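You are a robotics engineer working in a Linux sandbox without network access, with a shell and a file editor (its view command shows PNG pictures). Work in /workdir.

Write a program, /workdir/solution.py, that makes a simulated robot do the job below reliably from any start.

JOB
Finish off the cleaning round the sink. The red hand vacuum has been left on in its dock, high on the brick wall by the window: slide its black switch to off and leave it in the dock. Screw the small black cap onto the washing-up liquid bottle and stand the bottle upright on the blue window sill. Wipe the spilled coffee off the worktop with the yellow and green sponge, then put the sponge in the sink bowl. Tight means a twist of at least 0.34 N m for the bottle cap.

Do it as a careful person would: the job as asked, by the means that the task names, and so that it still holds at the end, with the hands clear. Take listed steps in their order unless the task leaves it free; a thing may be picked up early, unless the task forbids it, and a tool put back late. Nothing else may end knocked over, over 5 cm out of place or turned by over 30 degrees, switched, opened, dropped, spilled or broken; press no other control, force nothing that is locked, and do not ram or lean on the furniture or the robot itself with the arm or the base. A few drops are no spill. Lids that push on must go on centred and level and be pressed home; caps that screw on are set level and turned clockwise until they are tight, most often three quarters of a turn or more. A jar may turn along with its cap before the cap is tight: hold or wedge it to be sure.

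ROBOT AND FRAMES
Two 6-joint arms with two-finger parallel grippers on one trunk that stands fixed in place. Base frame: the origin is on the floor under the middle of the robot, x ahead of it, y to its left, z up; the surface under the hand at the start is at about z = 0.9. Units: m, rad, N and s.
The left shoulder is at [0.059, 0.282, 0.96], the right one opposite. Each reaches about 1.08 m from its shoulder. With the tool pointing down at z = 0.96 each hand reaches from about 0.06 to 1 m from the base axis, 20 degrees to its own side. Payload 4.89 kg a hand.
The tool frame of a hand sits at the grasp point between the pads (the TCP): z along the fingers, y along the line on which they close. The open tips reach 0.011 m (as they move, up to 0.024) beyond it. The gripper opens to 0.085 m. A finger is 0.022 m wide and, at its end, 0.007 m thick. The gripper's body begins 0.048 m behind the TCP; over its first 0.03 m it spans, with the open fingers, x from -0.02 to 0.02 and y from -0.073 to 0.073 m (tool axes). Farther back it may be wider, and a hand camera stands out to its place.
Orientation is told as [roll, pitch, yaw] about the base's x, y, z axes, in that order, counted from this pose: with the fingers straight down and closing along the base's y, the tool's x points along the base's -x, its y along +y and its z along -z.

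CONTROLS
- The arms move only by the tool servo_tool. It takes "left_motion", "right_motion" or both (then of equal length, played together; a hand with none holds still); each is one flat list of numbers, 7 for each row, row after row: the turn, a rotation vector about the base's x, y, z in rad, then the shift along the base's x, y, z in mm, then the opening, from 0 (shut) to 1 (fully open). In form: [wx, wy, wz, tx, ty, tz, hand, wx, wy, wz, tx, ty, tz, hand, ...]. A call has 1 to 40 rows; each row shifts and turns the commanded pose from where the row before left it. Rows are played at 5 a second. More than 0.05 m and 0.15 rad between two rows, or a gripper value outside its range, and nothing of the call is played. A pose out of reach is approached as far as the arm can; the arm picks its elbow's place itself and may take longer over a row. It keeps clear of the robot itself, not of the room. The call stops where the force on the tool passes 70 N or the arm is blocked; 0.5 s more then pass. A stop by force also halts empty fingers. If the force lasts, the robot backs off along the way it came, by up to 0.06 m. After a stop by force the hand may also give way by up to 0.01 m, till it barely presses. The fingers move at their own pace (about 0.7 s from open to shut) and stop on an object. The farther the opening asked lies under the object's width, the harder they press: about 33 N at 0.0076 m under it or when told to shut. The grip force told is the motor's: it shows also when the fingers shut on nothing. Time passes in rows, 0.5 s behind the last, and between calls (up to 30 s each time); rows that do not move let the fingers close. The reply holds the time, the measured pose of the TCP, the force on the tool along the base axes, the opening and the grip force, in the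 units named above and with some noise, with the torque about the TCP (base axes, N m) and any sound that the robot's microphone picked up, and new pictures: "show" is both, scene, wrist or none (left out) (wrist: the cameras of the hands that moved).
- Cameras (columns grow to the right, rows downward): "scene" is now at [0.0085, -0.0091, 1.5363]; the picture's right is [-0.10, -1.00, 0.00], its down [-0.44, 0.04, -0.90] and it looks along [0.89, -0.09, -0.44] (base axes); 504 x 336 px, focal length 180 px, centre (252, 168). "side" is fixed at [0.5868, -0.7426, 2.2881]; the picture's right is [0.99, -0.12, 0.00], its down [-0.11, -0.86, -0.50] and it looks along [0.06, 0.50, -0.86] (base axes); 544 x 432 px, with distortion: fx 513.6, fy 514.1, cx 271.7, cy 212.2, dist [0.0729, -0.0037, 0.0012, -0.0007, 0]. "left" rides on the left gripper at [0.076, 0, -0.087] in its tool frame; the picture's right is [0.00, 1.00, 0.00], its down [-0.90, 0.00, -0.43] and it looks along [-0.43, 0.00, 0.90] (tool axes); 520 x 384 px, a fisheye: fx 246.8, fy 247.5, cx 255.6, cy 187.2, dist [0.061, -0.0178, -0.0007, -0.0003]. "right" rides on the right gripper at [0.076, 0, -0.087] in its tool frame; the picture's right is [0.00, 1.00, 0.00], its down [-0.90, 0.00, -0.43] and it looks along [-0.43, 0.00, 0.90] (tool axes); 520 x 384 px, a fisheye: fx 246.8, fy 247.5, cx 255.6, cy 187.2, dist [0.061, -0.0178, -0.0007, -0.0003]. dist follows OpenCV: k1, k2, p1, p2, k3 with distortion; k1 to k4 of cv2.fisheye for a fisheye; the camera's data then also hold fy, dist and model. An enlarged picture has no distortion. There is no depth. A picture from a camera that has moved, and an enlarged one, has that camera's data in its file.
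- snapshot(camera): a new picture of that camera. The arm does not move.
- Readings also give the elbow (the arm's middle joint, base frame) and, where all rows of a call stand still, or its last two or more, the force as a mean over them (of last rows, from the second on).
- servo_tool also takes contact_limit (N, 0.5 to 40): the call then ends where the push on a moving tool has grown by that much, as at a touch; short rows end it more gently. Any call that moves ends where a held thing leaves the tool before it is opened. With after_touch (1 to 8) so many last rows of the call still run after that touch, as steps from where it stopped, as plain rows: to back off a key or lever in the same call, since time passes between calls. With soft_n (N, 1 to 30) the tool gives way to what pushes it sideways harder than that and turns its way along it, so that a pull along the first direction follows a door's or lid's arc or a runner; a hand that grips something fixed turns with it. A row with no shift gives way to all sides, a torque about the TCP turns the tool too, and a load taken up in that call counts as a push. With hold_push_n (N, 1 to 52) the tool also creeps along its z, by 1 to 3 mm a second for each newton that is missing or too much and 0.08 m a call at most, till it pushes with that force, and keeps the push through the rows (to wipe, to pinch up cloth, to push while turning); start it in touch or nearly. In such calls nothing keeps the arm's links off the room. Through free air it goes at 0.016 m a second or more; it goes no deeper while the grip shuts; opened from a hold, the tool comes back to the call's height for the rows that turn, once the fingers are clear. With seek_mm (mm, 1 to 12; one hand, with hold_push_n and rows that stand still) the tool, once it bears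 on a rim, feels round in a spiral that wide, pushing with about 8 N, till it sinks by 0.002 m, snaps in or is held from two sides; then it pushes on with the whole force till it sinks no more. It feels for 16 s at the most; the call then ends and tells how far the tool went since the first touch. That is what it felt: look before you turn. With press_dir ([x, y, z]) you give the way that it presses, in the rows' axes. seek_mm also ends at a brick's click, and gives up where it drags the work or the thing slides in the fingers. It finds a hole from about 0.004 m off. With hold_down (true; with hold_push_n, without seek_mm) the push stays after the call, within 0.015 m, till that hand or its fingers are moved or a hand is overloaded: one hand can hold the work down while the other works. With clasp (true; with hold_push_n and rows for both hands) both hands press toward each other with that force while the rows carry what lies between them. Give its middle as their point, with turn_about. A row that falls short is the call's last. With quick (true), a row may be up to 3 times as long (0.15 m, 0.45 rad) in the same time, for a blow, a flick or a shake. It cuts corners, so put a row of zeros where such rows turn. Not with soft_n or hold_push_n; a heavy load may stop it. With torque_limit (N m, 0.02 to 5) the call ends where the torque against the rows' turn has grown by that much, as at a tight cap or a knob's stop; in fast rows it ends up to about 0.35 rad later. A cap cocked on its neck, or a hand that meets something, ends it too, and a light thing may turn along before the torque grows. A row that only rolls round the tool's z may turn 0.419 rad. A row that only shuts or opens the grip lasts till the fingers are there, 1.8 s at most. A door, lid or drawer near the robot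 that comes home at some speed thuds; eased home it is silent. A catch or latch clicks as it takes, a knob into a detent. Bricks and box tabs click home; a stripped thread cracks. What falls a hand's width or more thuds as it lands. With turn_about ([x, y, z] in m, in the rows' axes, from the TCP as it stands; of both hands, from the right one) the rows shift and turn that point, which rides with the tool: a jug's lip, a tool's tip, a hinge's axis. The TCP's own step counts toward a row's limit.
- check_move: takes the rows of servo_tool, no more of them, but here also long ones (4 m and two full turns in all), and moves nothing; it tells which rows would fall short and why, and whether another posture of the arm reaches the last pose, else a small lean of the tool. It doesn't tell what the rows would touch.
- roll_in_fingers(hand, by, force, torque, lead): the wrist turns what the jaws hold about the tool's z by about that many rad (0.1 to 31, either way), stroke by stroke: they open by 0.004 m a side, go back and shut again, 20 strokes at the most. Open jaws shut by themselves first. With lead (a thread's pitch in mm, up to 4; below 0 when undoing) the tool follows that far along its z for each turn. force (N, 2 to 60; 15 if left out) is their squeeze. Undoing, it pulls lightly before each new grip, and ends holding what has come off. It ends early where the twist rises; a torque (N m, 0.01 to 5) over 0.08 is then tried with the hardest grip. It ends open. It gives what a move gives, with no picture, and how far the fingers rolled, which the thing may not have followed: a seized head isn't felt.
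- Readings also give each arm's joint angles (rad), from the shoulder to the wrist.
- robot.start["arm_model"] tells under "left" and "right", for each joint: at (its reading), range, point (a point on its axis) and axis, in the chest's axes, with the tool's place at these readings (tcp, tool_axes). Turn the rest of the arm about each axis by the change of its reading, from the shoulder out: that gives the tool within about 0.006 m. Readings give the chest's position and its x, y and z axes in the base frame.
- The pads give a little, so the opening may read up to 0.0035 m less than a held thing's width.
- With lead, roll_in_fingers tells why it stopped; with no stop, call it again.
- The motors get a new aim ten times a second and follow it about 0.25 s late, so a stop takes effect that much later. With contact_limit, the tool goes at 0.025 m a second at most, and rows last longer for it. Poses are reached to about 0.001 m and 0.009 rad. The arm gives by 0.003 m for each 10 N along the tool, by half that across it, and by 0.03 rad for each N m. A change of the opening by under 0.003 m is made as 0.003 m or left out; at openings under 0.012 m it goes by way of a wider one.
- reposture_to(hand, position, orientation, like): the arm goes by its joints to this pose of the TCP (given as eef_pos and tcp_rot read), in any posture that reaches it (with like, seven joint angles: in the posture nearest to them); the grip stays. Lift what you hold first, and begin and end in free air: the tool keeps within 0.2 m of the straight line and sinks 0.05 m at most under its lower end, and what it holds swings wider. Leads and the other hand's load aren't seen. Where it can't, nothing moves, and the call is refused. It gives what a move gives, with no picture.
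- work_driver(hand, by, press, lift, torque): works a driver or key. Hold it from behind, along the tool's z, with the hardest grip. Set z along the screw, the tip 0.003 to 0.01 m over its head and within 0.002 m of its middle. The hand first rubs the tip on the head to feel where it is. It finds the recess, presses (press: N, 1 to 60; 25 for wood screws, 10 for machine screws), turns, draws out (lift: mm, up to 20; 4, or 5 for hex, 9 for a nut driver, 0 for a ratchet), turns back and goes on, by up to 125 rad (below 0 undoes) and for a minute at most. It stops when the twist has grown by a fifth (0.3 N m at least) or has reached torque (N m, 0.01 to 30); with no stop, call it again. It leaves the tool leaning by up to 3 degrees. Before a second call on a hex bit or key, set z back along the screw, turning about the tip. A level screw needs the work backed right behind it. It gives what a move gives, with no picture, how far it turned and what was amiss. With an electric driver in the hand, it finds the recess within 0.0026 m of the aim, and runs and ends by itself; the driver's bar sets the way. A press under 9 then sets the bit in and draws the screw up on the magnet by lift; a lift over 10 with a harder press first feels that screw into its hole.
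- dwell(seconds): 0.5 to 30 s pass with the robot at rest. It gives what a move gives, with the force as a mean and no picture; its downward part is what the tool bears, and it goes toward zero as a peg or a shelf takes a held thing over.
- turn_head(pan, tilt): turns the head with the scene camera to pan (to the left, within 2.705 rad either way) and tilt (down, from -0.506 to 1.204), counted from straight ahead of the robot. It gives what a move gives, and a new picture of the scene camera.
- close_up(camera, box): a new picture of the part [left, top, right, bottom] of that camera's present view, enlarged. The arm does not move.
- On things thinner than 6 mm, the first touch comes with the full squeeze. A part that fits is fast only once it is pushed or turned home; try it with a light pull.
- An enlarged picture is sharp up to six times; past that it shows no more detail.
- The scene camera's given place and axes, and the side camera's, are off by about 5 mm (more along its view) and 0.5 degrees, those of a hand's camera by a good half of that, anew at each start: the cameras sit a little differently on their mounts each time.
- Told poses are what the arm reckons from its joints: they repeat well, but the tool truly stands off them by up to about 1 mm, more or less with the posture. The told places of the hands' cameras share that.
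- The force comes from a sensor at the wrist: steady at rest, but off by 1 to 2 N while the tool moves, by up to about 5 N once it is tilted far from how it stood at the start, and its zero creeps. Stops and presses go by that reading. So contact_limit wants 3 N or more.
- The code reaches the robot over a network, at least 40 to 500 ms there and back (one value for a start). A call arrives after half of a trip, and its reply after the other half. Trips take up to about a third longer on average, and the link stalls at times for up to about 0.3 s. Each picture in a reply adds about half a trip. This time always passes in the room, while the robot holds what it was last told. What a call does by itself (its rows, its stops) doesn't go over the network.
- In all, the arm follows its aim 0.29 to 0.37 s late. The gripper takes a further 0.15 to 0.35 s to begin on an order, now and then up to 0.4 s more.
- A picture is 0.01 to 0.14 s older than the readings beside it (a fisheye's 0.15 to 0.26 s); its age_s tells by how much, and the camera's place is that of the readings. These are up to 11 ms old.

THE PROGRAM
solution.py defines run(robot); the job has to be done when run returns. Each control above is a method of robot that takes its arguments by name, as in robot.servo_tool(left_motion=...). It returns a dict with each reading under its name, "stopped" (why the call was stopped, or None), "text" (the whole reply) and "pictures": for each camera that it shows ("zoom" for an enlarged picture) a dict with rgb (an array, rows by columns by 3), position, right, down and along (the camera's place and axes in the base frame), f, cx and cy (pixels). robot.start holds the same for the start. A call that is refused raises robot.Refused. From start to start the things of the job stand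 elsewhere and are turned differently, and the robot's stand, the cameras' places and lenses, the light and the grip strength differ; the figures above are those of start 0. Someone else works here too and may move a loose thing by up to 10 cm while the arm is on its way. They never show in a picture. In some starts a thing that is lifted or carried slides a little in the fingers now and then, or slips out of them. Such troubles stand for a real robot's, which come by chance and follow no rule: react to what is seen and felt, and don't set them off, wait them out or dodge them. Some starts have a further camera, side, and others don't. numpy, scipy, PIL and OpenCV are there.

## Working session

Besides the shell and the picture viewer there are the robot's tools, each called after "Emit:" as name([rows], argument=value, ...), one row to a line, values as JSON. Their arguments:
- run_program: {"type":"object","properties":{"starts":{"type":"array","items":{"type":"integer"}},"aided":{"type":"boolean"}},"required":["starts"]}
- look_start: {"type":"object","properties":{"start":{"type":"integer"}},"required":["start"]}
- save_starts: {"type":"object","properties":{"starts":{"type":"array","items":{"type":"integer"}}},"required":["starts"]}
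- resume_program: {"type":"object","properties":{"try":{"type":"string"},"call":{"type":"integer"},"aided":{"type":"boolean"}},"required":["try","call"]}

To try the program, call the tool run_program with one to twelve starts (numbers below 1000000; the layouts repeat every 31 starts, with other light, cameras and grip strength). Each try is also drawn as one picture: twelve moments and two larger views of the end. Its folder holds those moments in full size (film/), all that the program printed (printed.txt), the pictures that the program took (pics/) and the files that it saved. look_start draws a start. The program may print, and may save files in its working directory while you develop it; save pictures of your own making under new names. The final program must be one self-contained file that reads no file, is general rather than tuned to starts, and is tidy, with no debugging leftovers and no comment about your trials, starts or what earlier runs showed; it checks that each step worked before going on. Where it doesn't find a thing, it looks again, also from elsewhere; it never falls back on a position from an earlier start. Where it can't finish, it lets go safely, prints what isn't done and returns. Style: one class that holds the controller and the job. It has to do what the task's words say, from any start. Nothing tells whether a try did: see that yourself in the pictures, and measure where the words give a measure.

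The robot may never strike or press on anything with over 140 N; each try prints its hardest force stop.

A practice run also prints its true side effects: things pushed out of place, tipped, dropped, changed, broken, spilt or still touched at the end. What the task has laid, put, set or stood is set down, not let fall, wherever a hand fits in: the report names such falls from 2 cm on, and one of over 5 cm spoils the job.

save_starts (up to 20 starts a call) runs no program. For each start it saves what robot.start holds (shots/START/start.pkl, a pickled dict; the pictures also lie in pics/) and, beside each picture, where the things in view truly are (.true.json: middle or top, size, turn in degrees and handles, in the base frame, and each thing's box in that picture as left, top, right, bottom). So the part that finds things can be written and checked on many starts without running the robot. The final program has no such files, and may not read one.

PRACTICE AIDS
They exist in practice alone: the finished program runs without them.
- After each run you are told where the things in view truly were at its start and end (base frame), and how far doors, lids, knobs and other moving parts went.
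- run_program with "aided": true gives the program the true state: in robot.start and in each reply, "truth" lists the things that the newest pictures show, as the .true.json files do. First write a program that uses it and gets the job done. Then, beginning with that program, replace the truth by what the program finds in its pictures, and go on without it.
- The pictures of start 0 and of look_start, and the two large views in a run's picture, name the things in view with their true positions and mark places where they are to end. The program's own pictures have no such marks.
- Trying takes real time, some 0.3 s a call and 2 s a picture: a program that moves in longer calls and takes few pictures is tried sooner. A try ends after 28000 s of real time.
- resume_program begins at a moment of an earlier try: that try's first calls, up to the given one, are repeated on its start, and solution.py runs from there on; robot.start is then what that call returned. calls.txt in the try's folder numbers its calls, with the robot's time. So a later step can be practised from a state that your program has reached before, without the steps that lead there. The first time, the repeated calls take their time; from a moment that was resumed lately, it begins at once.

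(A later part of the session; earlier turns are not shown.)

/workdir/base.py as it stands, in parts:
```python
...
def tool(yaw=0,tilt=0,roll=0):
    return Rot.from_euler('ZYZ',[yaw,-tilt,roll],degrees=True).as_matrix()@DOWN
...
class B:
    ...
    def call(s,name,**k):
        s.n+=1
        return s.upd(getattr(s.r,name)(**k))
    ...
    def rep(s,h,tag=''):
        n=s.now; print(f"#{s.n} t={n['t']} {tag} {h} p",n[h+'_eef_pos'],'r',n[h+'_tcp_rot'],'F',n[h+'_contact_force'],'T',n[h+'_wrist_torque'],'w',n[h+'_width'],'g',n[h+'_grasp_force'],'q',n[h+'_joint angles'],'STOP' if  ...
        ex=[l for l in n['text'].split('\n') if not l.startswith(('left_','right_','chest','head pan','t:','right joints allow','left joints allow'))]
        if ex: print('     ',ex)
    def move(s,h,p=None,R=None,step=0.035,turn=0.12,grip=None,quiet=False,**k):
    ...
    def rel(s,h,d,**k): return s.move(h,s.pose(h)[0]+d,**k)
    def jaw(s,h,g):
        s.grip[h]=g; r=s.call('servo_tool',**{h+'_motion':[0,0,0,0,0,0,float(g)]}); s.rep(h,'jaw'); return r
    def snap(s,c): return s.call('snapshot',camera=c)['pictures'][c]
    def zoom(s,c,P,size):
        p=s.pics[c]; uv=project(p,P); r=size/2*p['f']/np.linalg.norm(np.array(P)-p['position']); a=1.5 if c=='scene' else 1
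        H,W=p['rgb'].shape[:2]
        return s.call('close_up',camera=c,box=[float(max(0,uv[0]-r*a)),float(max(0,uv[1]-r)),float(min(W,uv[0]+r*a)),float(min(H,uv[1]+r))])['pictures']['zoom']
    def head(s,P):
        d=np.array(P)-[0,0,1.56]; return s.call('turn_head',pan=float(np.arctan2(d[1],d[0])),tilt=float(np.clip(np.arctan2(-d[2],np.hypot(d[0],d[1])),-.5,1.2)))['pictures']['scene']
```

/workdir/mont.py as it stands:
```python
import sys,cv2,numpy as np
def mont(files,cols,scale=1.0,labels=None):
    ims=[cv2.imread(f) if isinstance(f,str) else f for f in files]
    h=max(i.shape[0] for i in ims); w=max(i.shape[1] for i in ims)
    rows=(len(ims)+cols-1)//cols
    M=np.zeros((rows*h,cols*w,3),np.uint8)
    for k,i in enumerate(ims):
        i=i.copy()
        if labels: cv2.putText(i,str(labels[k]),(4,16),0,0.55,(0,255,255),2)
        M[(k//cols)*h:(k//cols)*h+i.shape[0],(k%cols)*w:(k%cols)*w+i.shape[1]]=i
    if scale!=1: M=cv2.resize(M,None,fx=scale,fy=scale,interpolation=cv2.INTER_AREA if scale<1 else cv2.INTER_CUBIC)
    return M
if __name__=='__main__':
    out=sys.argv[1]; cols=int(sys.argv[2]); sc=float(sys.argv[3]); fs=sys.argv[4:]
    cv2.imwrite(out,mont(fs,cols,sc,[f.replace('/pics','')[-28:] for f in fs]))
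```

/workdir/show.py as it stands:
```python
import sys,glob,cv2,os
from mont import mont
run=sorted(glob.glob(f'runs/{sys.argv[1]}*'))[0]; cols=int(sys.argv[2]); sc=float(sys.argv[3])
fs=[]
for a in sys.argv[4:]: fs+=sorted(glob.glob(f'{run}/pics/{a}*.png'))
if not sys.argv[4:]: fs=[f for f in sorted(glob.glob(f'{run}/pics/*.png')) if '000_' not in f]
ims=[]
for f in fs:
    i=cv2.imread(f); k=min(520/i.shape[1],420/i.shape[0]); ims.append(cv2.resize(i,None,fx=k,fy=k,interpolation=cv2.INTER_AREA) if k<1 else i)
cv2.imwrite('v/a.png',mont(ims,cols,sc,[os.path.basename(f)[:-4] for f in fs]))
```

Emit:
run_program(starts=[0], aided=true)

```text
start 0: the program ran to its end; ended at 55 s after 50 calls; force stops 0; side effects: sponge was laid on the spill, not wiped over it; picture: runs/005_start0/film.png
truly, at the start (base frame, m): vacuum switch middle [0.809, -0.442, 1.683], slid to 0.009 (shut 0.0, open 0.009); washing-up liquid bottle middle [0.631, 0.336, 0.985], turned 134.0 degrees; window sill top [0.974, 0.05, 0.93], turned -90.0 degrees; sponge middle [0.678, -0.433, 0.916]; sink bowl top [0.631, -0.121, 0.74], turned -90.0 degrees; bottle cap middle [0.53, 0.34, 0.907], turned -90.0 degrees; roll of freezer bags middle [0.743, 0.553, 1.255], turned -90.0 degrees; tap spout middle [0.762, 0.033, 1.148], turned to 0.0 degrees (shut -15.0, open 95.0); waste knob middle [0.468, 0.079, 0.908], turned to -0.0 degrees (shut 0.0, open 70.0); roll of bin bags middle [0.743, 0.602, 1.257], turned -90.0 degrees; ice cube bag box middle [0.742, 0.602, 1.295], turned 0.0 degrees; washing soda box middle [0.685, 0.684, 1.298], turned -90.0 degrees; tap lever middle [0.784, -0.007, 1.012], turned to 0.0 degrees (shut 0.0, open 30.0); soap pump middle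 [0.896, 0.496, 1.134], slid to -0.0 (shut 0.0, open 0.013)
truly, at the end (base frame, m): vacuum switch middle [0.789, -0.443, 1.672], slid to -0.0 (shut 0.0, open 0.009); washing-up liquid bottle middle [0.631, 0.336, 0.985], turned 134.0 degrees; window sill top [0.974, 0.05, 0.93], turned -90.0 degrees; sponge middle [0.678, -0.433, 0.916]; sink bowl top [0.631, -0.121, 0.74], turned -90.0 degrees; hand vacuum middle [0.853, -0.442, 1.638], turned -89.0 degrees; dust cup middle [0.856, -0.442, 1.819], turned -89.0 degrees; crevice nozzle middle [0.92, -0.385, 1.576], turned -90.0 degrees;  coffee capsule middle [0.807, -0.682, 1.692], turned -90.0 degrees; dusting brush middle [0.92, -0.494, 1.553], turned -90.0 degrees; sugar jar middle [0.7, -0.75, 1.734], turned -165.0 degrees; bottle cap middle [0.53, 0.34, 0.907], turned -90.0 degrees; sugar jar lid middle [0.7, -0.75, 1.782], turned -165.0 degrees; stoneware jug middle [0.801, -0.74, 1.74], turned 156.0 degrees; ristretto coffee capsule middle [0.766, -0.709, 1.482], turned -90.0 degrees; cocoa jar middle [0.606, -0.781, 1.738], turned -165.0 degrees
truly, parts that move: vacuum switch slides from 0 (shut) to 9 (open) mm: 9 at the start, -0 to 9 on the way, -0 at the end; tap spout turns from -15 (shut) to 95 (open) degrees: 0 at the start, 0 to 0 on the way, 0 at the end; waste knob turns from 0 (shut) to 70 (open) degrees: -0 at the start, -0 to -0 on the way, -0 at the end; tap lever turns from 0 (shut) to 30 (open) degrees: 0 at the start, 0 to 0 on the way, 0 at the end; soap pump slides from 0 (shut) to 13 (open) mm: -0 at the start, -0 to -0 on the way, -0 at the end
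16, 0.504, 0.0, 0.278, 2.351, 1.253, 0.0]  
   sw 0.009
   sw 0.009
#27 t=43.2 move right p [0.7999, -0.4417, 1.7099] r [-2.956, -1.571, 2.958] F [-1.6, 0.1, 6.2] T [-0.06, 0.63, 0.08] w 0.0 g 23.3 q [-0.318, 0.49, 0.0, 0.305, 2.367, 1.251, 0.0]  
   sw 0.0088
   sw 0.0088
#29 t=44.3 move right p [0.7993, -0.4417, 1.7069] r [0.573, -1.571, -0.571] F [-1.9, 0.1, 6.2] T [-0.03, 0.62, 0.04] w 0.0 g 22.8 q [-0.318, 0.476, 0.0, 0.337, 2.384, 1.253, 0.0]  
   sw 0.006
   sw 0.006
#31 t=45.3 move right p [0.7993, -0.4417, 1.7055] r [-2.91, -1.571, 2.911] F [-1.1, 0.0, 6.0] T [-0.05, 0.6, 0.05] w 0.0 g 22.9 q [-0.318, 0.466, 0.0, 0.36, 2.396, 1.251, 0.0]  
   sw 0.0043
   sw 0.0043
#33 t=46.3 move right p [0.7988, -0.4418, 1.7032] r [0.118, -1.571, -0.117] F [-1.3, -0.5, 4.6] T [-0.05, 0.56, 0.15] w 0.0 g 23.7 q [-0.318, 0.456, 0.0, 0.386, 2.41, 1.251, 0.0]  
   sw 0.002
   sw 0.0018
#35 t=47.3 move right p [0.7988, -0.4418, 1.7012] r [-2.951, -1.571, 2.951] F [-1.1, -0.4, 6.2] T [-0.04, 0.59, 0.13] w 0.0 g 22.6 q [-0.318, 0.447, 0.0, 0.407, 2.424, 1.251, 0.0]  
      ['heard: click']
   sw -0.0
   sw -0.0
#37 t=48.3 move right p [0.7976, -0.4414, 1.7009] r [-2.943, -1.564, 2.944] F [0.3, -1.3, 12.7] T [-0.04, 0.54, 0.09] w 0.0 g 23.1 q [-0.318, 0.438, 0.0, 0.428, 2.443, 1.253, 0.0]  
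   sw -0.0
   sw -0.0
#39 t=49.3 move right p [0.796, -0.4416, 1.7003] r [-2.902, -1.562, 2.902] F [-0.2, -2.0, 13.8] T [-0.05, 0.48, 0.16] w 0.0 g 22.8 q [-0.318, 0.429, 0.0, 0.443, 2.452, 1.253, 0.0]  
   sw -0.0
   sw -0.0
#41 t=50.3 move right p [0.7942, -0.4416, 1.7] r [-2.921, -1.559, 2.922] F [-0.7, -2.7, 17.0] T [-0.06, 0.43, 0.14] w 0.0 g 24.3 q [-0.319, 0.417, 0.0, 0.468, 2.468, 1.253, 0.002]  
   sw -0.0
   sw -0.0
#43 t=51.3 move right p [0.7928, -0.4412, 1.6996] r [-2.939, -1.555, 2.937] F [-1.4, -2.4, 19.6] T [-0.04, 0.4, 0.09] w 0.0 g 23.0 q [-0.319, 0.412, 0.0, 0.48, 2.478, 1.251, 0.002]  
   sw -0.0
   sw -0.0
#45 t=52.3 move right p [0.7916, -0.4415, 1.6992] r [-2.935, -1.552, 2.934] F [-2.4, -3.1, 23.5] T [-0.06, 0.36, 0.11] w 0.0 g 23.3 q [-0.319, 0.405, 0.0, 0.497, 2.492, 1.251, 0.002]  
   sw -0.0
   sw -0.0
#47 t=53.3 move right p [0.7674, -0.4412, 1.6958] r [-3.089, -1.569, 3.091] F [0.3, 0.7, 7.0] T [-0.02, 0.63, 0.08] w 0.0 g 22.7 q [-0.339, 0.309, 0.0, 0.635, 2.517, 1.23, 0.0]  
#48 t=54.8 move right p [0.6789, -0.4426, 1.6799] r [-2.796, -1.57, 2.796] F [-1.1, -0.3, 4.5] T [-0.04, 0.64, 0.09] w 0.0 g 25.4 q [-0.424, 0.031, 0.0, 1.019, 2.623, 1.147, 0.0]
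```

```bash
cd /workdir; cut -c1-150 runs/005_start0/printed.txt | sed 's/ r \[[^]]*\]//'
```

```text
#2 t=5.7 move right p [0.7612, -0.4415, 1.7197] F [-0.7, -0.1, 3.6] T [-0.06, 0.54, 0.09] w 0.0 g 24.9 q [-0.344, 0.354, 0.0,
#4 t=9.8 move right p [0.7905, -0.4421, 1.7288] F [-1.5, 0.1, 4.0] T [-0.04, 0.58, 0.03] w 0.0 g 25.7 q [-0.323, 0.602, 0.0,
      ['right hand out of reach, approached as far as the arm can: row 12 (row 12: joint 3 at its end (1 is at the shoulder); short by 0.004 m and 0.0
#7 t=16.2 move right p [0.8007, -0.4417, 1.7205] F [-3.9, -0.5, 5.8] T [-0.06, 0.58, 0.1] w 0.0 g 23.0 q [-0.316, 0.621, 0.0
      ['right hand out of reach, approached as far as the arm can: row 18 (row 18: joint 3 at its end (1 is at the shoulder); short by 0.003 m and 0.0
#10 t=22.4 move right p [0.8021, -0.442, 1.7124] F [-1.6, -0.4, 4.4] T [-0.05, 0.58, 0.12] w 0.0 g 24.5 q [-0.316, 0.524, 0.
      ["stopped in row 19 (right hand): the force on the tool changed by as much as was asked; the commanded pose now lies on the row's line, as far a
#13 t=28.6 move right p [0.7861, -0.4422, 1.7003] F [-1.8, -0.2, 4.6] T [-0.07, 0.7, 0.08] w 0.0 g 25.1 q [-0.326, 0.389, 0.
      ["stopped in row 10 (right hand): the force on the tool changed by as much as was asked; the commanded pose now lies on the row's line, as far a
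#16 t=32.6 move right p [0.7826, -0.4417, 1.6852] F [-1.9, -0.3, 3.6] T [-0.07, 0.56, 0.12] w 0.0 g 23.3 q [-0.328, 0.337, 0.
      ["stopped in row 9 (right hand): the force on the tool changed by as much as was asked; the commanded pose now lies on the row's line, as far al
#19 t=39.2 move right p [0.8029, -0.4416, 1.715] F [-2.2, -0.1, 5.0] T [-0.06, 0.69, 0.09] w 0.0 g 25.2 q [-0.314, 0.555, 0.
      ["stopped in row 20 (right hand): the force on the tool changed by as much as was asked; the commanded pose now lies on the row's line, as far a
#20 t=40.1 move right p [0.8017, -0.4426, 1.714] F [-1.3, -0.7, 4.0] T [-0.05, 0.62, 0.15] w 0.0 g 24.8 q [-0.318, 0.534, 0.
#23 t=41.2 move right p [0.8004, -0.4422, 1.7132] F [-1.6, 0.0, 4.0] T [-0.07, 0.58, 0.06] w 0.0 g 24.7 q [-0.318, 0.517, 0.
   sw 0.009
   sw 0.009
#25 t=42.2 move right p [0.8012, -0.4421, 1.7102] F [-1.5, 0.1, 4.1] T [-0.07, 0.61, 0.06] w 0.0 g 25.0 q [-0.316, 0.504, 0.
   sw 0.009
   sw 0.009
#27 t=43.2 move right p [0.7999, -0.4417, 1.7099] F [-1.6, 0.1, 6.2] T [-0.06, 0.63, 0.08] w 0.0 g 23.3 q [-0.318, 0.49, 0.0
   sw 0.0088
   sw 0.0088
#29 t=44.3 move right p [0.7993, -0.4417, 1.7069] F [-1.9, 0.1, 6.2] T [-0.03, 0.62, 0.04] w 0.0 g 22.8 q [-0.318, 0.476, 0.
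   sw 0.006
   sw 0.006
#31 t=45.3 move right p [0.7993, -0.4417, 1.7055] F [-1.1, 0.0, 6.0] T [-0.05, 0.6, 0.05] w 0.0 g 22.9 q [-0.318, 0.466, 0.0,
   sw 0.0043
   sw 0.0043
#33 t=46.3 move right p [0.7988, -0.4418, 1.7032] F [-1.3, -0.5, 4.6] T [-0.05, 0.56, 0.15] w 0.0 g 23.7 q [-0.318, 0.456, 0
   sw 0.002
   sw 0.0018
#35 t=47.3 move right p [0.7988, -0.4418, 1.7012] F [-1.1, -0.4, 6.2] T [-0.04, 0.59, 0.13] w 0.0 g 22.6 q [-0.318, 0.447, 0
      ['heard: click']
   sw -0.0
   sw -0.0
#37 t=48.3 move right p [0.7976, -0.4414, 1.7009] F [0.3, -1.3, 12.7] T [-0.04, 0.54, 0.09] w 0.0 g 23.1 q [-0.318, 0.438, 0
   sw -0.0
   sw -0.0
#39 t=49.3 move right p [0.796, -0.4416, 1.7003] F [-0.2, -2.0, 13.8] T [-0.05, 0.48, 0.16] w 0.0 g 22.8 q [-0.318, 0.429, 0
   sw -0.0
   sw -0.0
#41 t=50.3 move right p [0.7942, -0.4416, 1.7] F [-0.7, -2.7, 17.0] T [-0.06, 0.43, 0.14] w 0.0 g 24.3 q [-0.319, 0.417, 0.0
   sw -0.0
   sw -0.0
#43 t=51.3 move right p [0.7928, -0.4412, 1.6996] F [-1.4, -2.4, 19.6] T [-0.04, 0.4, 0.09] w 0.0 g 23.0 q [-0.319, 0.412, 0
   sw -0.0
   sw -0.0
#45 t=52.3 move right p [0.7916, -0.4415, 1.6992] F [-2.4, -3.1, 23.5] T [-0.06, 0.36, 0.11] w 0.0 g 23.3 q [-0.319, 0.405, 
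   sw -0.0
   sw -0.0
#47 t=53.3 move right p [0.7674, -0.4412, 1.6958] F [0.3, 0.7, 7.0] T [-0.02, 0.63, 0.08] w 0.0 g 22.7 q [-0.339, 0.309, 0.0
#48 t=54.8 move right p [0.6789, -0.4426, 1.6799] F [-1.1, -0.3, 4.5] T [-0.04, 0.64, 0.09] w 0.0 g 25.4 q [-0.424, 0.031, 0.
```

```bash
cd /workdir; grep -m1 "stopped in row" runs/005_start0/printed.txt; ls runs/005_start0/pics | grep png | tr '\n' ' '; ls runs/005_start0/film; python3 - <<'E'
import glob,cv2
from mont import mont
fs=sorted(glob.glob('runs/005_start0/pics/*.png'))
z=[f for f in fs if 'zoom' in f]; r=[f for f in fs if 'right' in f]
cv2.imwrite('v/a.png',mont([r[1],z[0],z[1]],3,0.8))
E
```

```text
#7 t=16.2 move right p [0.8007, -0.4417, 1.7205] r [-1.297, -1.571, 1.299] F [-3.9, -0.5, 5.8] T [-0.06, 0.58, 0.1] w 0.0 g 23.0 q [-0.316, 0.621, 0.0, 0.019, 2.211, 1.253, 0.0] STOP stopped in row 18 (right hand): the force on the tool changed by as much as was asked; the commanded pose now lies on the row's line, as far along as the tool got
000_left.png 000_right.png 000_scene.png 000_side.png 028_right.png 029_zoom.png 031_right.png 033_right.png 035_right.png 037_right.png 040_right.png 042_right.png 044_right.png 046_right.png 048_right.png 051_right.png 053_right.png 055_right.png 058_right.png 059_zoom.png 00_0s.png
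01_6s.png
02_11s.png
03_16s.png
04_22s.png
05_29s.png
06_29s.png
07_35s.png
08_40s.png
09_45s.png
10_50s.png
11_55s.png
```

View /workdir/v/a.png

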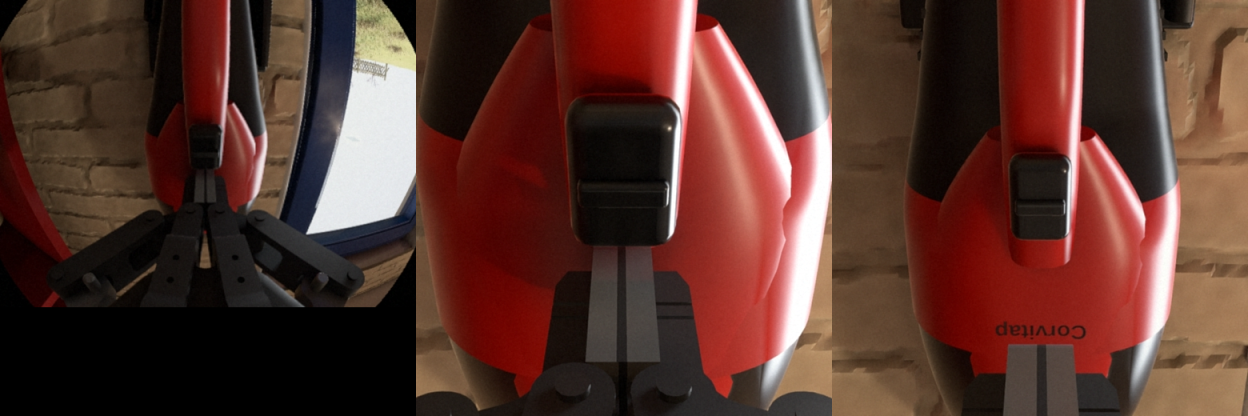

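```bash
cd /workdir; python3 - <<'E'
s=open('base.py').read()
s=s.replace("""'r',n[h+'_tcp_rot'],""","").replace("""'q',n[h+'_joint angles'],'STOP' if n['stopped'] else '',n['stopped'] or '')""","""'q6',n[h+'_joint angles'][6],'STOP' if n['stopped'] else '')""").replace("print('     ',ex)","print('     ',[e[:230] for e in ex])")
s+='''    def tr(s,*names):
        for n in names:
            t=s.T.get(n,{}); print('      truth',n,t.get('centre'),t.get('yaw'),t.get('tilt'),t.get('foot_top_z'))
BOT='washing-up liquid bottle'; CAP='bottle cap'
def unit(a): return np.array([np.cos(np.radians(a)),np.sin(np.radians(a)),0])
'''
open('base.py','w').write(s)
E
cat base.py - > solution.py <<'E'
def run(robot):
    b=B(robot); L='left'; Rr='right'
    bot=np.array(b.T[BOT]['centre']); yaw=b.T[BOT]['yaw']; cap=np.array(b.T[CAP]['centre'])
    W=np.array([0.58,0.20,0]); psi=50
    turn=(psi-yaw+90)%180-90
    y0=0
    R0=tool(y0,25); tip=np.array([bot[0],bot[1],1.058]); tcp=tip-R0[:,2]*0.023
    b.move(L,tcp+[0,0,0.07],R0,grip=0.6); b.snap(L); b.zoom(L,(bot[0],bot[1],1.02),0.14)
    b.move(L,tcp,R0,step=0.015); b.snap(L)
    b.jaw(L,0.0); b.call('dwell',seconds=0.6); b.rep(L); 
    b.rel(L,[0,0,0.012],step=0.006); b.call('dwell',seconds=0.6); b.rep(L); b.snap(L); b.tr(BOT)
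    R1=tool(y0+turn,25); tcp=np.array([W[0],W[1],1.070])-R1[:,2]*0.023
    b.move(L,tcp,R1,step=0.015,turn=0.08); b.snap(L); b.tr(BOT)
    b.rel(L,[0,0,-0.02],step=0.002,contact_limit=3); b.snap(L); b.tr(BOT)
    b.jaw(L,0.6)
    b.rel(L,[0,0,0.06]); b.move(L,(W[0],W[1],1.15),tool()); b.snap(L); b.tr(BOT)
    RH=tool(psi,65); g=W+[0,0,0.99]-unit(psi)*0.005
    b.move(Rr,g-unit(psi)*0.15+[0,0,0.1],RH); b.move(Rr,g-unit(psi)*0.08,RH); b.snap(Rr)
    b.move(Rr,g,RH,step=0.012); b.snap(Rr); b.tr(BOT)
    b.jaw(Rr,0.0); b.snap(Rr); b.tr(BOT)
    b.move(L,(W[0],W[1],1.13),tool(90)); b.snap(L); b.zoom(L,(W[0],W[1],1.06),0.06)
    b.move(L,(W[0],W[1],1.13),tool(0)); b.snap(L); b.zoom(L,(W[0],W[1],1.06),0.06)
    b.move(L,(W[0],W[1],1.13),tool(-90)); b.snap(L); b.zoom(L,(W[0],W[1],1.06),0.06)
    b.move(L,(cap[0],cap[1],1.13),tool(0))
    b.move(L,(cap[0],cap[1],0.98),tool(0)); b.snap(L); b.zoom(L,cap,0.06)
    b.move(L,(cap[0],cap[1],0.925),tool(0),step=0.012)
    b.jaw(L,0.0); b.snap(L); b.tr(CAP)
    b.rel(L,[0,0,0.02],step=0.01); b.snap(L); b.zoom(L,cap+[0,0,0.02],0.06); b.tr(CAP)
    b.move(L,(cap[0],cap[1],1.12),tool(0))
    bot=np.array(b.T[BOT]['centre'])
    b.move(L,(bot[0],bot[1],1.11),tool(140)); b.snap(L); b.tr(CAP,BOT)
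    b.head((W[0],W[1],1.08)); b.zoom('scene',(W[0],W[1],1.06),0.25)
    b.rel(L,[0,0,-0.04],step=0.001,contact_limit=4); b.snap(L); b.tr(CAP,BOT); b.zoom('scene',(W[0],W[1],1.07),0.12)
E
```

```text
(no output)
```

Emit:
run_program(starts=[0], aided=true)

```text
start 0: the program ran to its end; ended at 68 s after 52 calls; force stops 0; side effects: washing up liquid is still touched; washing up liquid/cap is still touched; sponge was laid on the spill, not wiped over it; picture: runs/006_start0/film.png
truly, at the start (base frame, m): vacuum switch middle [0.809, -0.442, 1.683], slid to 0.009 (shut 0.0, open 0.009); washing-up liquid bottle middle [0.631, 0.336, 0.985], turned 134.0 degrees; window sill top [0.974, 0.05, 0.93], turned -90.0 degrees; sponge middle [0.678, -0.433, 0.916]; sink bowl top [0.631, -0.121, 0.74], turned -90.0 degrees; bottle cap middle [0.53, 0.34, 0.907], turned -90.0 degrees; roll of freezer bags middle [0.743, 0.553, 1.255], turned -90.0 degrees; tap spout middle [0.762, 0.033, 1.148], turned to 0.0 degrees (shut -15.0, open 95.0); waste knob middle [0.468, 0.079, 0.908], turned to -0.0 degrees (shut 0.0, open 70.0); roll of bin bags middle [0.743, 0.602, 1.257], turned -90.0 degrees; ice cube bag box middle [0.742, 0.602, 1.295], turned 0.0 degrees; washing soda box middle [0.685, 0.684, 1.298], turned -90.0 degrees; tap lever middle [0.784, -0.007, 1.012], turned to 0.0 degrees (shut 0.0, open 30.0); soap pump middle [0.896, 0.496, 1.134], slid to -0.0 (shut 0.0, open 0.013)
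truly, at the end (base frame, m): vacuum switch middle [0.809, -0.442, 1.683], slid to 0.009 (shut 0.0, open 0.009); washing-up liquid bottle middle [0.581, 0.201, 0.986], turned 55.0 degrees; window sill top [0.974, 0.05, 0.93], turned -90.0 degrees; sponge middle [0.678, -0.433, 0.916]; sink bowl top [0.631, -0.121, 0.74], turned -90.0 degrees; bottle cap middle [0.581, 0.201, 1.07], turned 50.0 degrees; waste knob middle [0.468, 0.079, 0.908], turned to -0.0 degrees (shut 0.0, open 70.0); tap spout middle [0.762, 0.033, 1.148], turned to 0.0 degrees (shut -15.0, open 95.0); tap temperature collar middle [0.784, 0.01, 0.963], turned to -0.0 degrees (shut -30.0, open 45.0); tap lever middle [0.784, -0.007, 1.012], turned to 0.0 degrees (shut 0.0, open 30.0); sink plug middle [0.531, -0.036, 0.752], turned -90.0 degrees; waste pin middle [0.631, -0.121, 0.734], slid to -0.0 (shut 0.0, open 0.011); soap pump middle [0.896, 0.496, 1.134], slid to -0.0 (shut 0.0, open 0.013); hand soap bottle middle [0.9, 0.493, 1.044], turned -74.0 degrees; balm lid middle [0.9, 0.497, 0.965], turned -70.0 degrees; hand balm tub middle [0.9, 0.497, 0.933], turned -70.0 degrees
truly, parts that move: vacuum switch slides from 0 (shut) to 9 (open) mm: 9 at the start, 9 to 9 on the way, 9 at the end; tap spout turns from -15 (shut) to 95 (open) degrees: 0 at the start, 0 to 0 on the way, 0 at the end; waste knob turns from 0 (shut) to 70 (open) degrees: -0 at the start, -0 to -0 on the way, -0 at the end; tap lever turns from 0 (shut) to 30 (open) degrees: 0 at the start, 0 to 0 on the way, 0 at the end; soap pump slides from 0 (shut) to 13 (open) mm: -0 at the start, -0 to -0 on the way, -0 at the end; right stop valve turns from 0 (shut) to 360 (open) degrees: 360 at the start, 360 to 360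 on the way, 360 at the end; tap temperature collar turns from -30 (shut) to 45 (open) degrees: -0 at the start, -0 to -0 on the way, -0 at the end; waste pin slides from 0 (shut) to 11 (open) mm: -0 at the start, -0 to -0 on the way, -0 at the end
1.073]
#19 t=25.7 move right p [0.4798, 0.0817, 1.0904] F [0.0, 0.7, 4.0] T [-0.44, 0.39, -0.07] w 0.0851 g 0.1 q6 -0.136 
#20 t=27.2 move right p [0.5256, 0.1349, 0.9904] F [-0.5, 0.7, 3.7] T [-0.4, 0.32, -0.09] w 0.0851 g 0.0 q6 -0.117 
#22 t=29.4 move right p [0.5767, 0.1963, 0.9897] F [0.1, 1.0, 3.5] T [-0.45, 0.33, -0.08] w 0.0851 g 0.1 q6 -0.094 
      truth washing-up liquid bottle [0.578, 0.202, 0.985] 68.0 0 [0.897, 1.073]
#24 t=31.6 jaw right p [0.5764, 0.1964, 0.9897] F [-0.3, 0.3, 3.5] T [-0.39, 0.3, -0.03] w 0.0416 g 32.5 q6 -0.098 
      truth washing-up liquid bottle [0.581, 0.201, 0.986] 55.0 0 [0.897, 1.074]
#26 t=35.2 move left p [0.5806, 0.2001, 1.1293] F [-0.3, -0.3, 0.2] T [0.04, -0.05, 0.01] w 0.0508 g 0.1 q6 1.731 
#29 t=38.9 move left p [0.5806, 0.2, 1.1298] F [-0.2, 0.1, 0.2] T [-0.02, -0.04, 0.0] w 0.0508 g 0.0 q6 0.161 
#32 t=42.6 move left p [0.5807, 0.1998, 1.1293] F [0.0, -0.2, 0.1] T [0.02, 0.0, 0.01] w 0.0508 g 0.1 q6 -1.41 
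#35 t=46.4 move left p [0.5305, 0.3401, 1.1289] F [-0.1, -0.3, 0.0] T [0.04, -0.04, 0.0] w 0.0508 g 0.1 q6 -0.112 
#36 t=48.0 move left p [0.5294, 0.3404, 0.9801] F [-0.1, -0.2, 0.1] T [0.02, -0.01, 0.01] w 0.0508 g 0.1 q6 -0.124 
#39 t=50.0 move left p [0.5306, 0.3404, 0.9247] F [-0.4, 0.2, 0.5] T [-0.05, -0.07, 0.01] w 0.0508 g 0.1 q6 -0.113 
#40 t=51.5 jaw left p [0.5305, 0.3403, 0.9248] F [-0.3, -0.1, 0.5] T [0.0, -0.04, 0.0] w 0.0283 g 33.0 q6 -0.113 
      truth bottle cap [0.53, 0.34, 0.908] -90.0 0 [0.897, 0.918]
#42 t=52.9 move left p [0.5301, 0.3403, 0.9449] F [-0.2, -0.2, -0.2] T [0.01, -0.03, -0.01] w 0.0283 g 32.8 q6 -0.113 
      truth bottle cap [0.53, 0.34, 0.928] -90.0 0 [0.918, 0.938]
#45 t=55.0 move left p [0.5303, 0.3398, 1.1209] F [-0.1, 0.4, -0.5] T [-0.06, -0.03, -0.02] w 0.0283 g 32.8 q6 -0.113 
#46 t=59.9 move left p [0.5805, 0.2011, 1.1096] F [-0.2, 0.2, -0.1] T [-0.03, -0.04, 0.0] w 0.0283 g 32.3 q6 2.602 
      truth bottle cap [0.581, 0.2, 1.092] 50.0 0 [1.082, 1.102]
      truth washing-up liquid bottle [0.581, 0.201, 0.986] 55.0 0 [0.897, 1.074]
#50 t=67.3 move left p [0.5808, 0.2015, 1.0876] F [-0.3, 0.0, 0.3] T [0.05, -0.09, 0.01] w 0.0283 g 32.9 q6 2.601 STOP
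      ["stopped in row 26 (left hand): the force on the tool changed by as much as was asked; the commanded pose now lies on the row's line, as far along as the tool got"]
      truth bottle cap [0.581, 0.201, 1.07] 50.0 0 [1.06, 1.08]
      truth washing-up liquid bottle [0.581, 0.201, 0.986] 55.0 0 [0.897, 1.074]
```

```bash
cd /workdir; head -c 3800 runs/006_start0/printed.txt; python3 show.py 006 6 0.62
```

```text
#1 t=1.7 move left p [0.6217, 0.3361, 1.1493] F [0.4, 0.4, -0.5] T [-0.07, 0.0, -0.06] w 0.0511 g 0.0 q6 -0.101 
#4 t=3.6 move left p [0.6211, 0.3357, 1.0785] F [0.6, 0.3, -0.4] T [-0.07, 0.05, -0.05] w 0.0511 g 0.0 q6 -0.101 
#6 t=5.6 jaw left p [0.621, 0.3357, 1.0789] F [0.2, 0.6, 0.1] T [-0.1, 0.0, -0.07] w 0.0171 g 32.5 q6 -0.101 
#7 t=6.8  left p [0.621, 0.3357, 1.0789] F [0.1, 0.7, 0.3] T [-0.1, -0.01, -0.07] w 0.0171 g 32.8 q6 -0.101 
#8 t=8.1 move left p [0.6213, 0.336, 1.0902] F [0.4, 0.5, -2.9] T [-0.08, 0.0, -0.09] w 0.0171 g 32.7 q6 -0.101 
#9 t=9.3  left p [0.6213, 0.336, 1.09] F [0.4, 0.3, -3.1] T [-0.05, -0.01, -0.08] w 0.0171 g 32.7 q6 -0.101 
      truth washing-up liquid bottle [0.631, 0.334, 0.997] 152.0 1 [0.909, 1.086]
#11 t=13.9 move left p [0.579, 0.2105, 1.0905] F [0.8, 1.3, -0.8] T [-0.1, 0.12, -0.05] w 0.0171 g 32.5 q6 -1.513 
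      truth washing-up liquid bottle [0.579, 0.2, 0.998] 68.0 1 [0.909, 1.086]
#13 t=16.4 move left p [0.5795, 0.2111, 1.0786] F [1.2, 1.0, -0.8] T [-0.06, 0.15, -0.07] w 0.0171 g 32.6 q6 -1.511 STOP
      ["stopped in row 9 (left hand): the force on the tool changed by as much as was asked; the commanded pose now lies on the row's line, as far along as the tool got"]
      truth washing-up liquid bottle [0.579, 0.201, 0.986] 68.0 1 [0.898, 1.075]
#15 t=18.0 jaw left p [0.5795, 0.211, 1.0783] F [0.8, 0.9, 1.2] T [-0.08, 0.12, -0.04] w 0.0508 g 0.2 q6 -1.511 
#16 t=19.0 move left p [0.5794, 0.2108, 1.1378] F [1.2, 0.7, 0.9] T [-0.06, 0.17, -0.06] w 0.0508 g 0.1 q6 -1.51 
#17 t=22.3 move left p [0.5786, 0.2002, 1.1507] F [0.0, -0.1, 0.4] T [0.02, 0.0, 0.0] w 0.0508 g 0.1 q6 0.161 
      truth washing-up liquid bottle [0.578, 0.202, 0.985] 68.0 0 [0.897, 1.073]
#19 t=25.7 move right p [0.4798, 0.0817, 1.0904] F [0.0, 0.7, 4.0] T [-0.44, 0.39, -0.07] w 0.0851 g 0.1 q6 -0.136 
#20 t=27.2 move right p [0.5256, 0.1349, 0.9904] F [-0.5, 0.7, 3.7] T [-0.4, 0.32, -0.09] w 0.0851 g 0.0 q6 -0.117 
#22 t=29.4 move right p [0.5767, 0.1963, 0.9897] F [0.1, 1.0, 3.5] T [-0.45, 0.33, -0.08] w 0.0851 g 0.1 q6 -0.094 
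      truth washing-up liquid bottle [0.578, 0.202, 0.985] 68.0 0 [0.897, 1.073]
#24 t=31.6 jaw right p [0.5764, 0.1964, 0.9897] F [-0.3, 0.3, 3.5] T [-0.39, 0.3, -0.03] w 0.0416 g 32.5 q6 -0.098 
      truth washing-up liquid bottle [0.581, 0.201, 0.986] 55.0 0 [0.897, 1.074]
#26 t=35.2 move left p [0.5806, 0.2001, 1.1293] F [-0.3, -0.3, 0.2] T [0.04, -0.05, 0.01] w 0.0508 g 0.1 q6 1.731 
#29 t=38.9 move left p [0.5806, 0.2, 1.1298] F [-0.2, 0.1, 0.2] T [-0.02, -0.04, 0.0] w 0.0508 g 0.0 q6 0.161 
#32 t=42.6 move left p [0.5807, 0.1998, 1.1293] F [0.0, -0.2, 0.1] T [0.02, 0.0, 0.01] w 0.0508 g 0.1 q6 -1.41 
#35 t=46.4 move left p [0.5305, 0.3401, 1.1289] F [-0.1, -0.3, 0.0] T [0.04, -0.04, 0.0] w 0.0508 g 0.1 q6 -0.112 
#36 t=48.0 move left p [0.5294, 0.3404, 0.9801] F [-0.1, -0.2, 0.1] T [0.02, -0.01, 0.01] w 0.0508 g 0.1 q6 -0.124 
#39 t=50.0 move left p [0.5306, 0.3404, 0.9247] F [-0.4, 0.2, 0.5] T [-0.05, -0.07, 0.01] w 0.0508 g 0.1 q6 -0.113 
#40 t=51.5 jaw left p [0.5305, 0.3403, 0.9248] F [-0.3, -0.1, 0.5] T [0.0, -0.04, 0.0] w 0.0283 g 33.0 q6 -0.113 
      truth bottle cap [0.53, 0.34, 0.908] -90.0 0 [0.897, 0.918]
#42 t=52.9 move left p [0.5301, 0.3403, 0.9449] F [-0.2, -0.2, -0.2] T [0.01, -0.03, -0.01] w 0.0283 g 32.8 q6 -0.113 
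      truth bottle cap [0.53, 0.34, 0.928] -90.0 0 [0.918, 0.938]
#45 t=55.0 move left p [0.5303, 0.3398, 1.1209] F [-0.1, 0.4, -0.5] T [-0.06, -0.03, -0.02] w 0.0283 g 32.8 q6 -0.113 
#46 t=59.9 move left p [0.5805, 0.2011, 1.1096] F [-0.2, 0.2, -0.1] T [-0.03, -0.04, 0.0] w 0.0283 g 32.3 q6 2.602 
      truth bottle cap [0.581, 0.2, 1.092] 50.0 0 [1.082, 1.102]
      truth washing-up liquid bottle [0.581, 0.201, 0.986] 55.0 0 [0.897, 1.074]
#50 t=6
```

View /workdir/v/a.png

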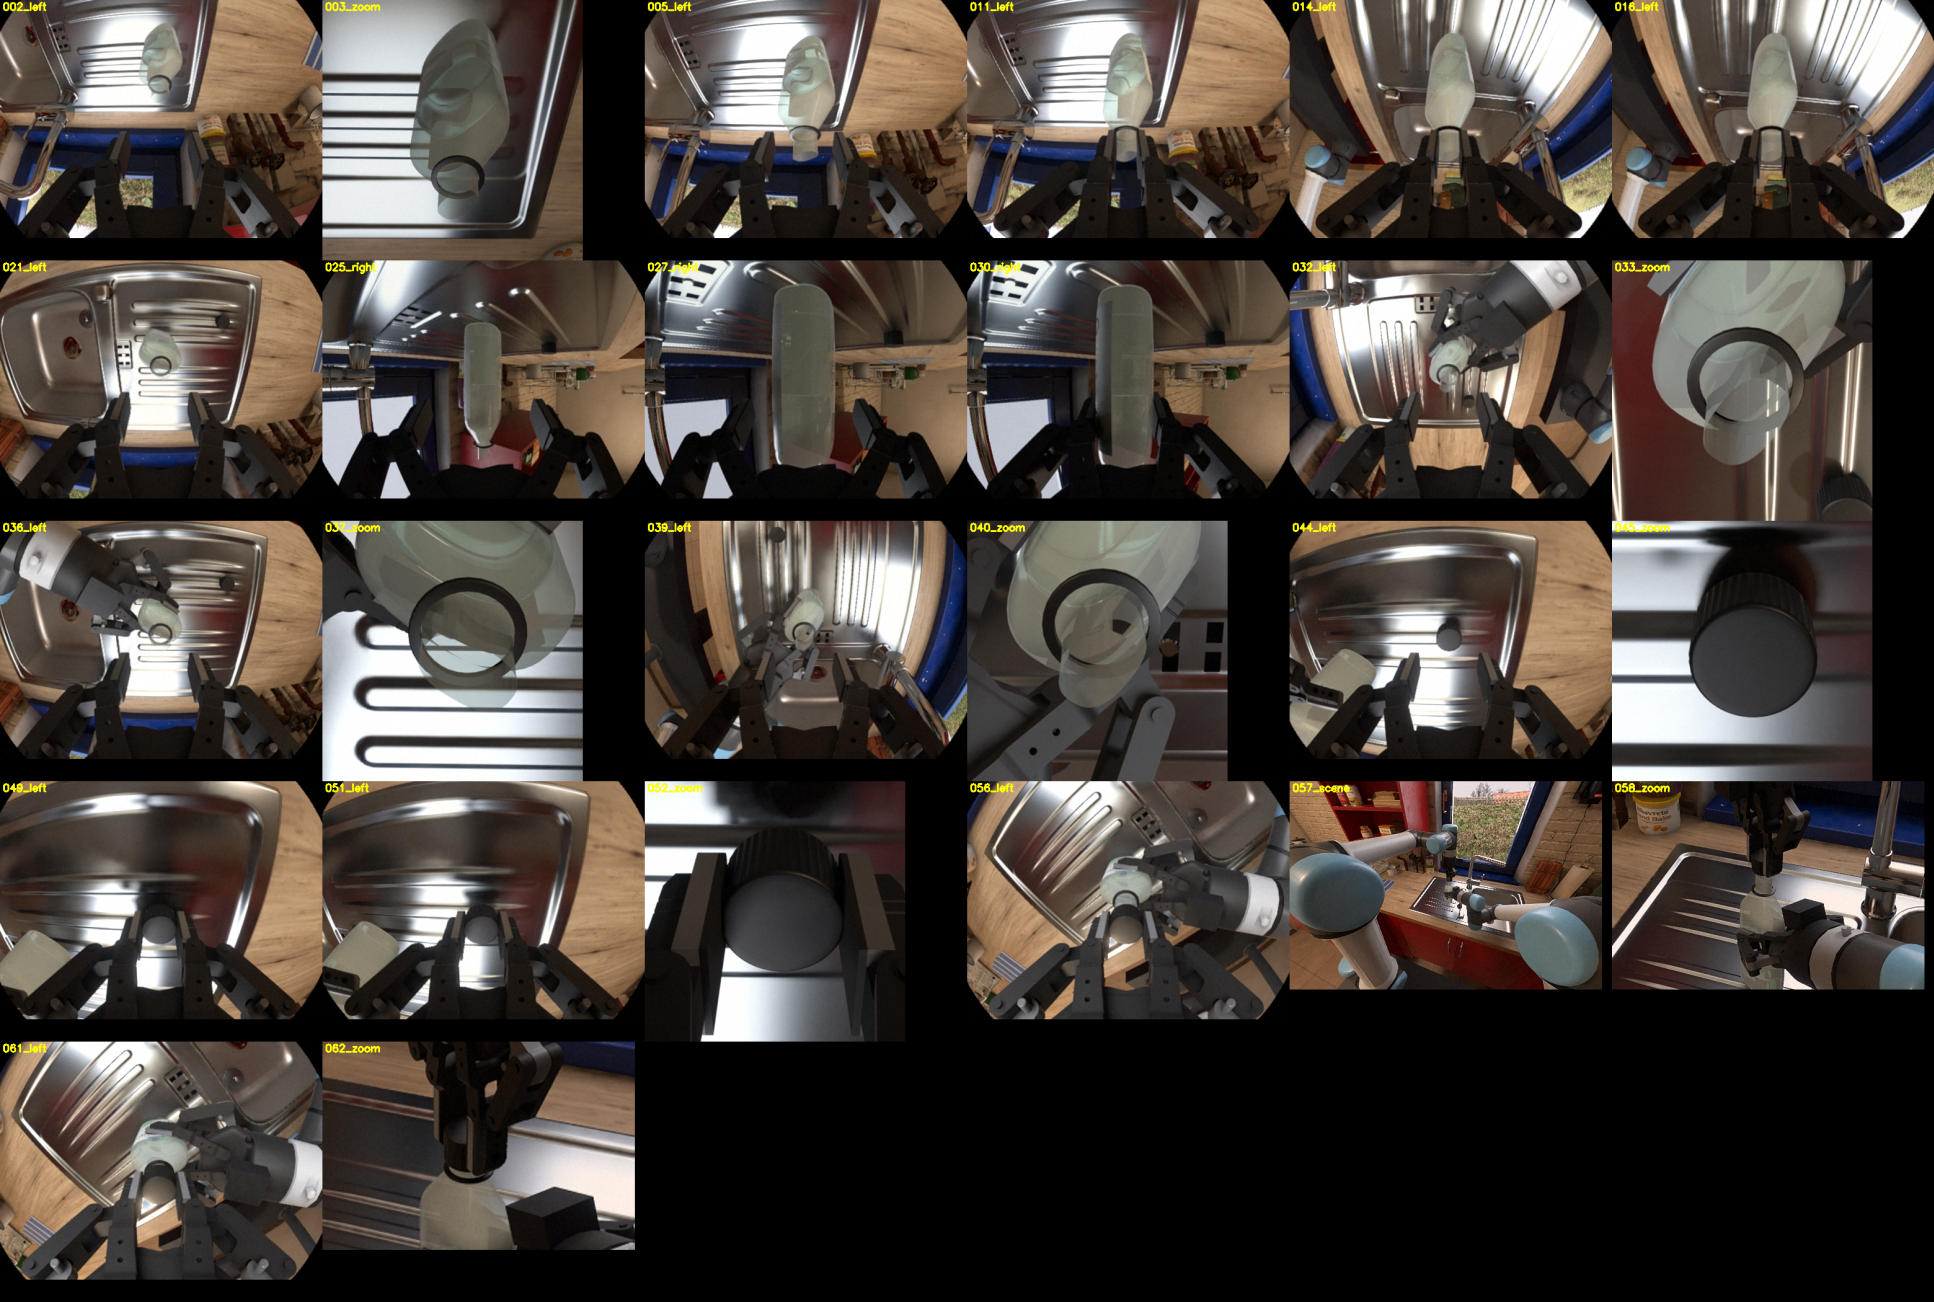

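```bash
cd /workdir; tail -3 runs/006_start0/calls.txt; cat base.py - > solution.py <<'E'
def run(robot):
    b=B(robot); L='left'; Rr='right'
    b.grip={L:0.0,Rr:0.0}
    b.call('dwell',seconds=0.6); b.rep(L); b.rep(Rr)
    for i in range(14):
        r=b.call('servo_tool',left_motion=[0,0,-0.1,0,0,0,0]*4,hold_push_n=5,torque_limit=0.45,show='wrist' if i%2 else 'none'); b.rep(L); print('      R',b.now['right_wrist_torque'],b.now['right_contact_force'])
        if i%2: b.tr(CAP,BOT)
        if r['stopped'] or b.now['left_joint angles'][6]<-2.6: break
    b.call('dwell',seconds=1.0); b.rep(L); b.rep(Rr); b.snap(L); b.tr(CAP,BOT)
E
```

```text
50 67.3 s servo_tool
51 67.4 s snapshot
52 67.5 s close_up
```

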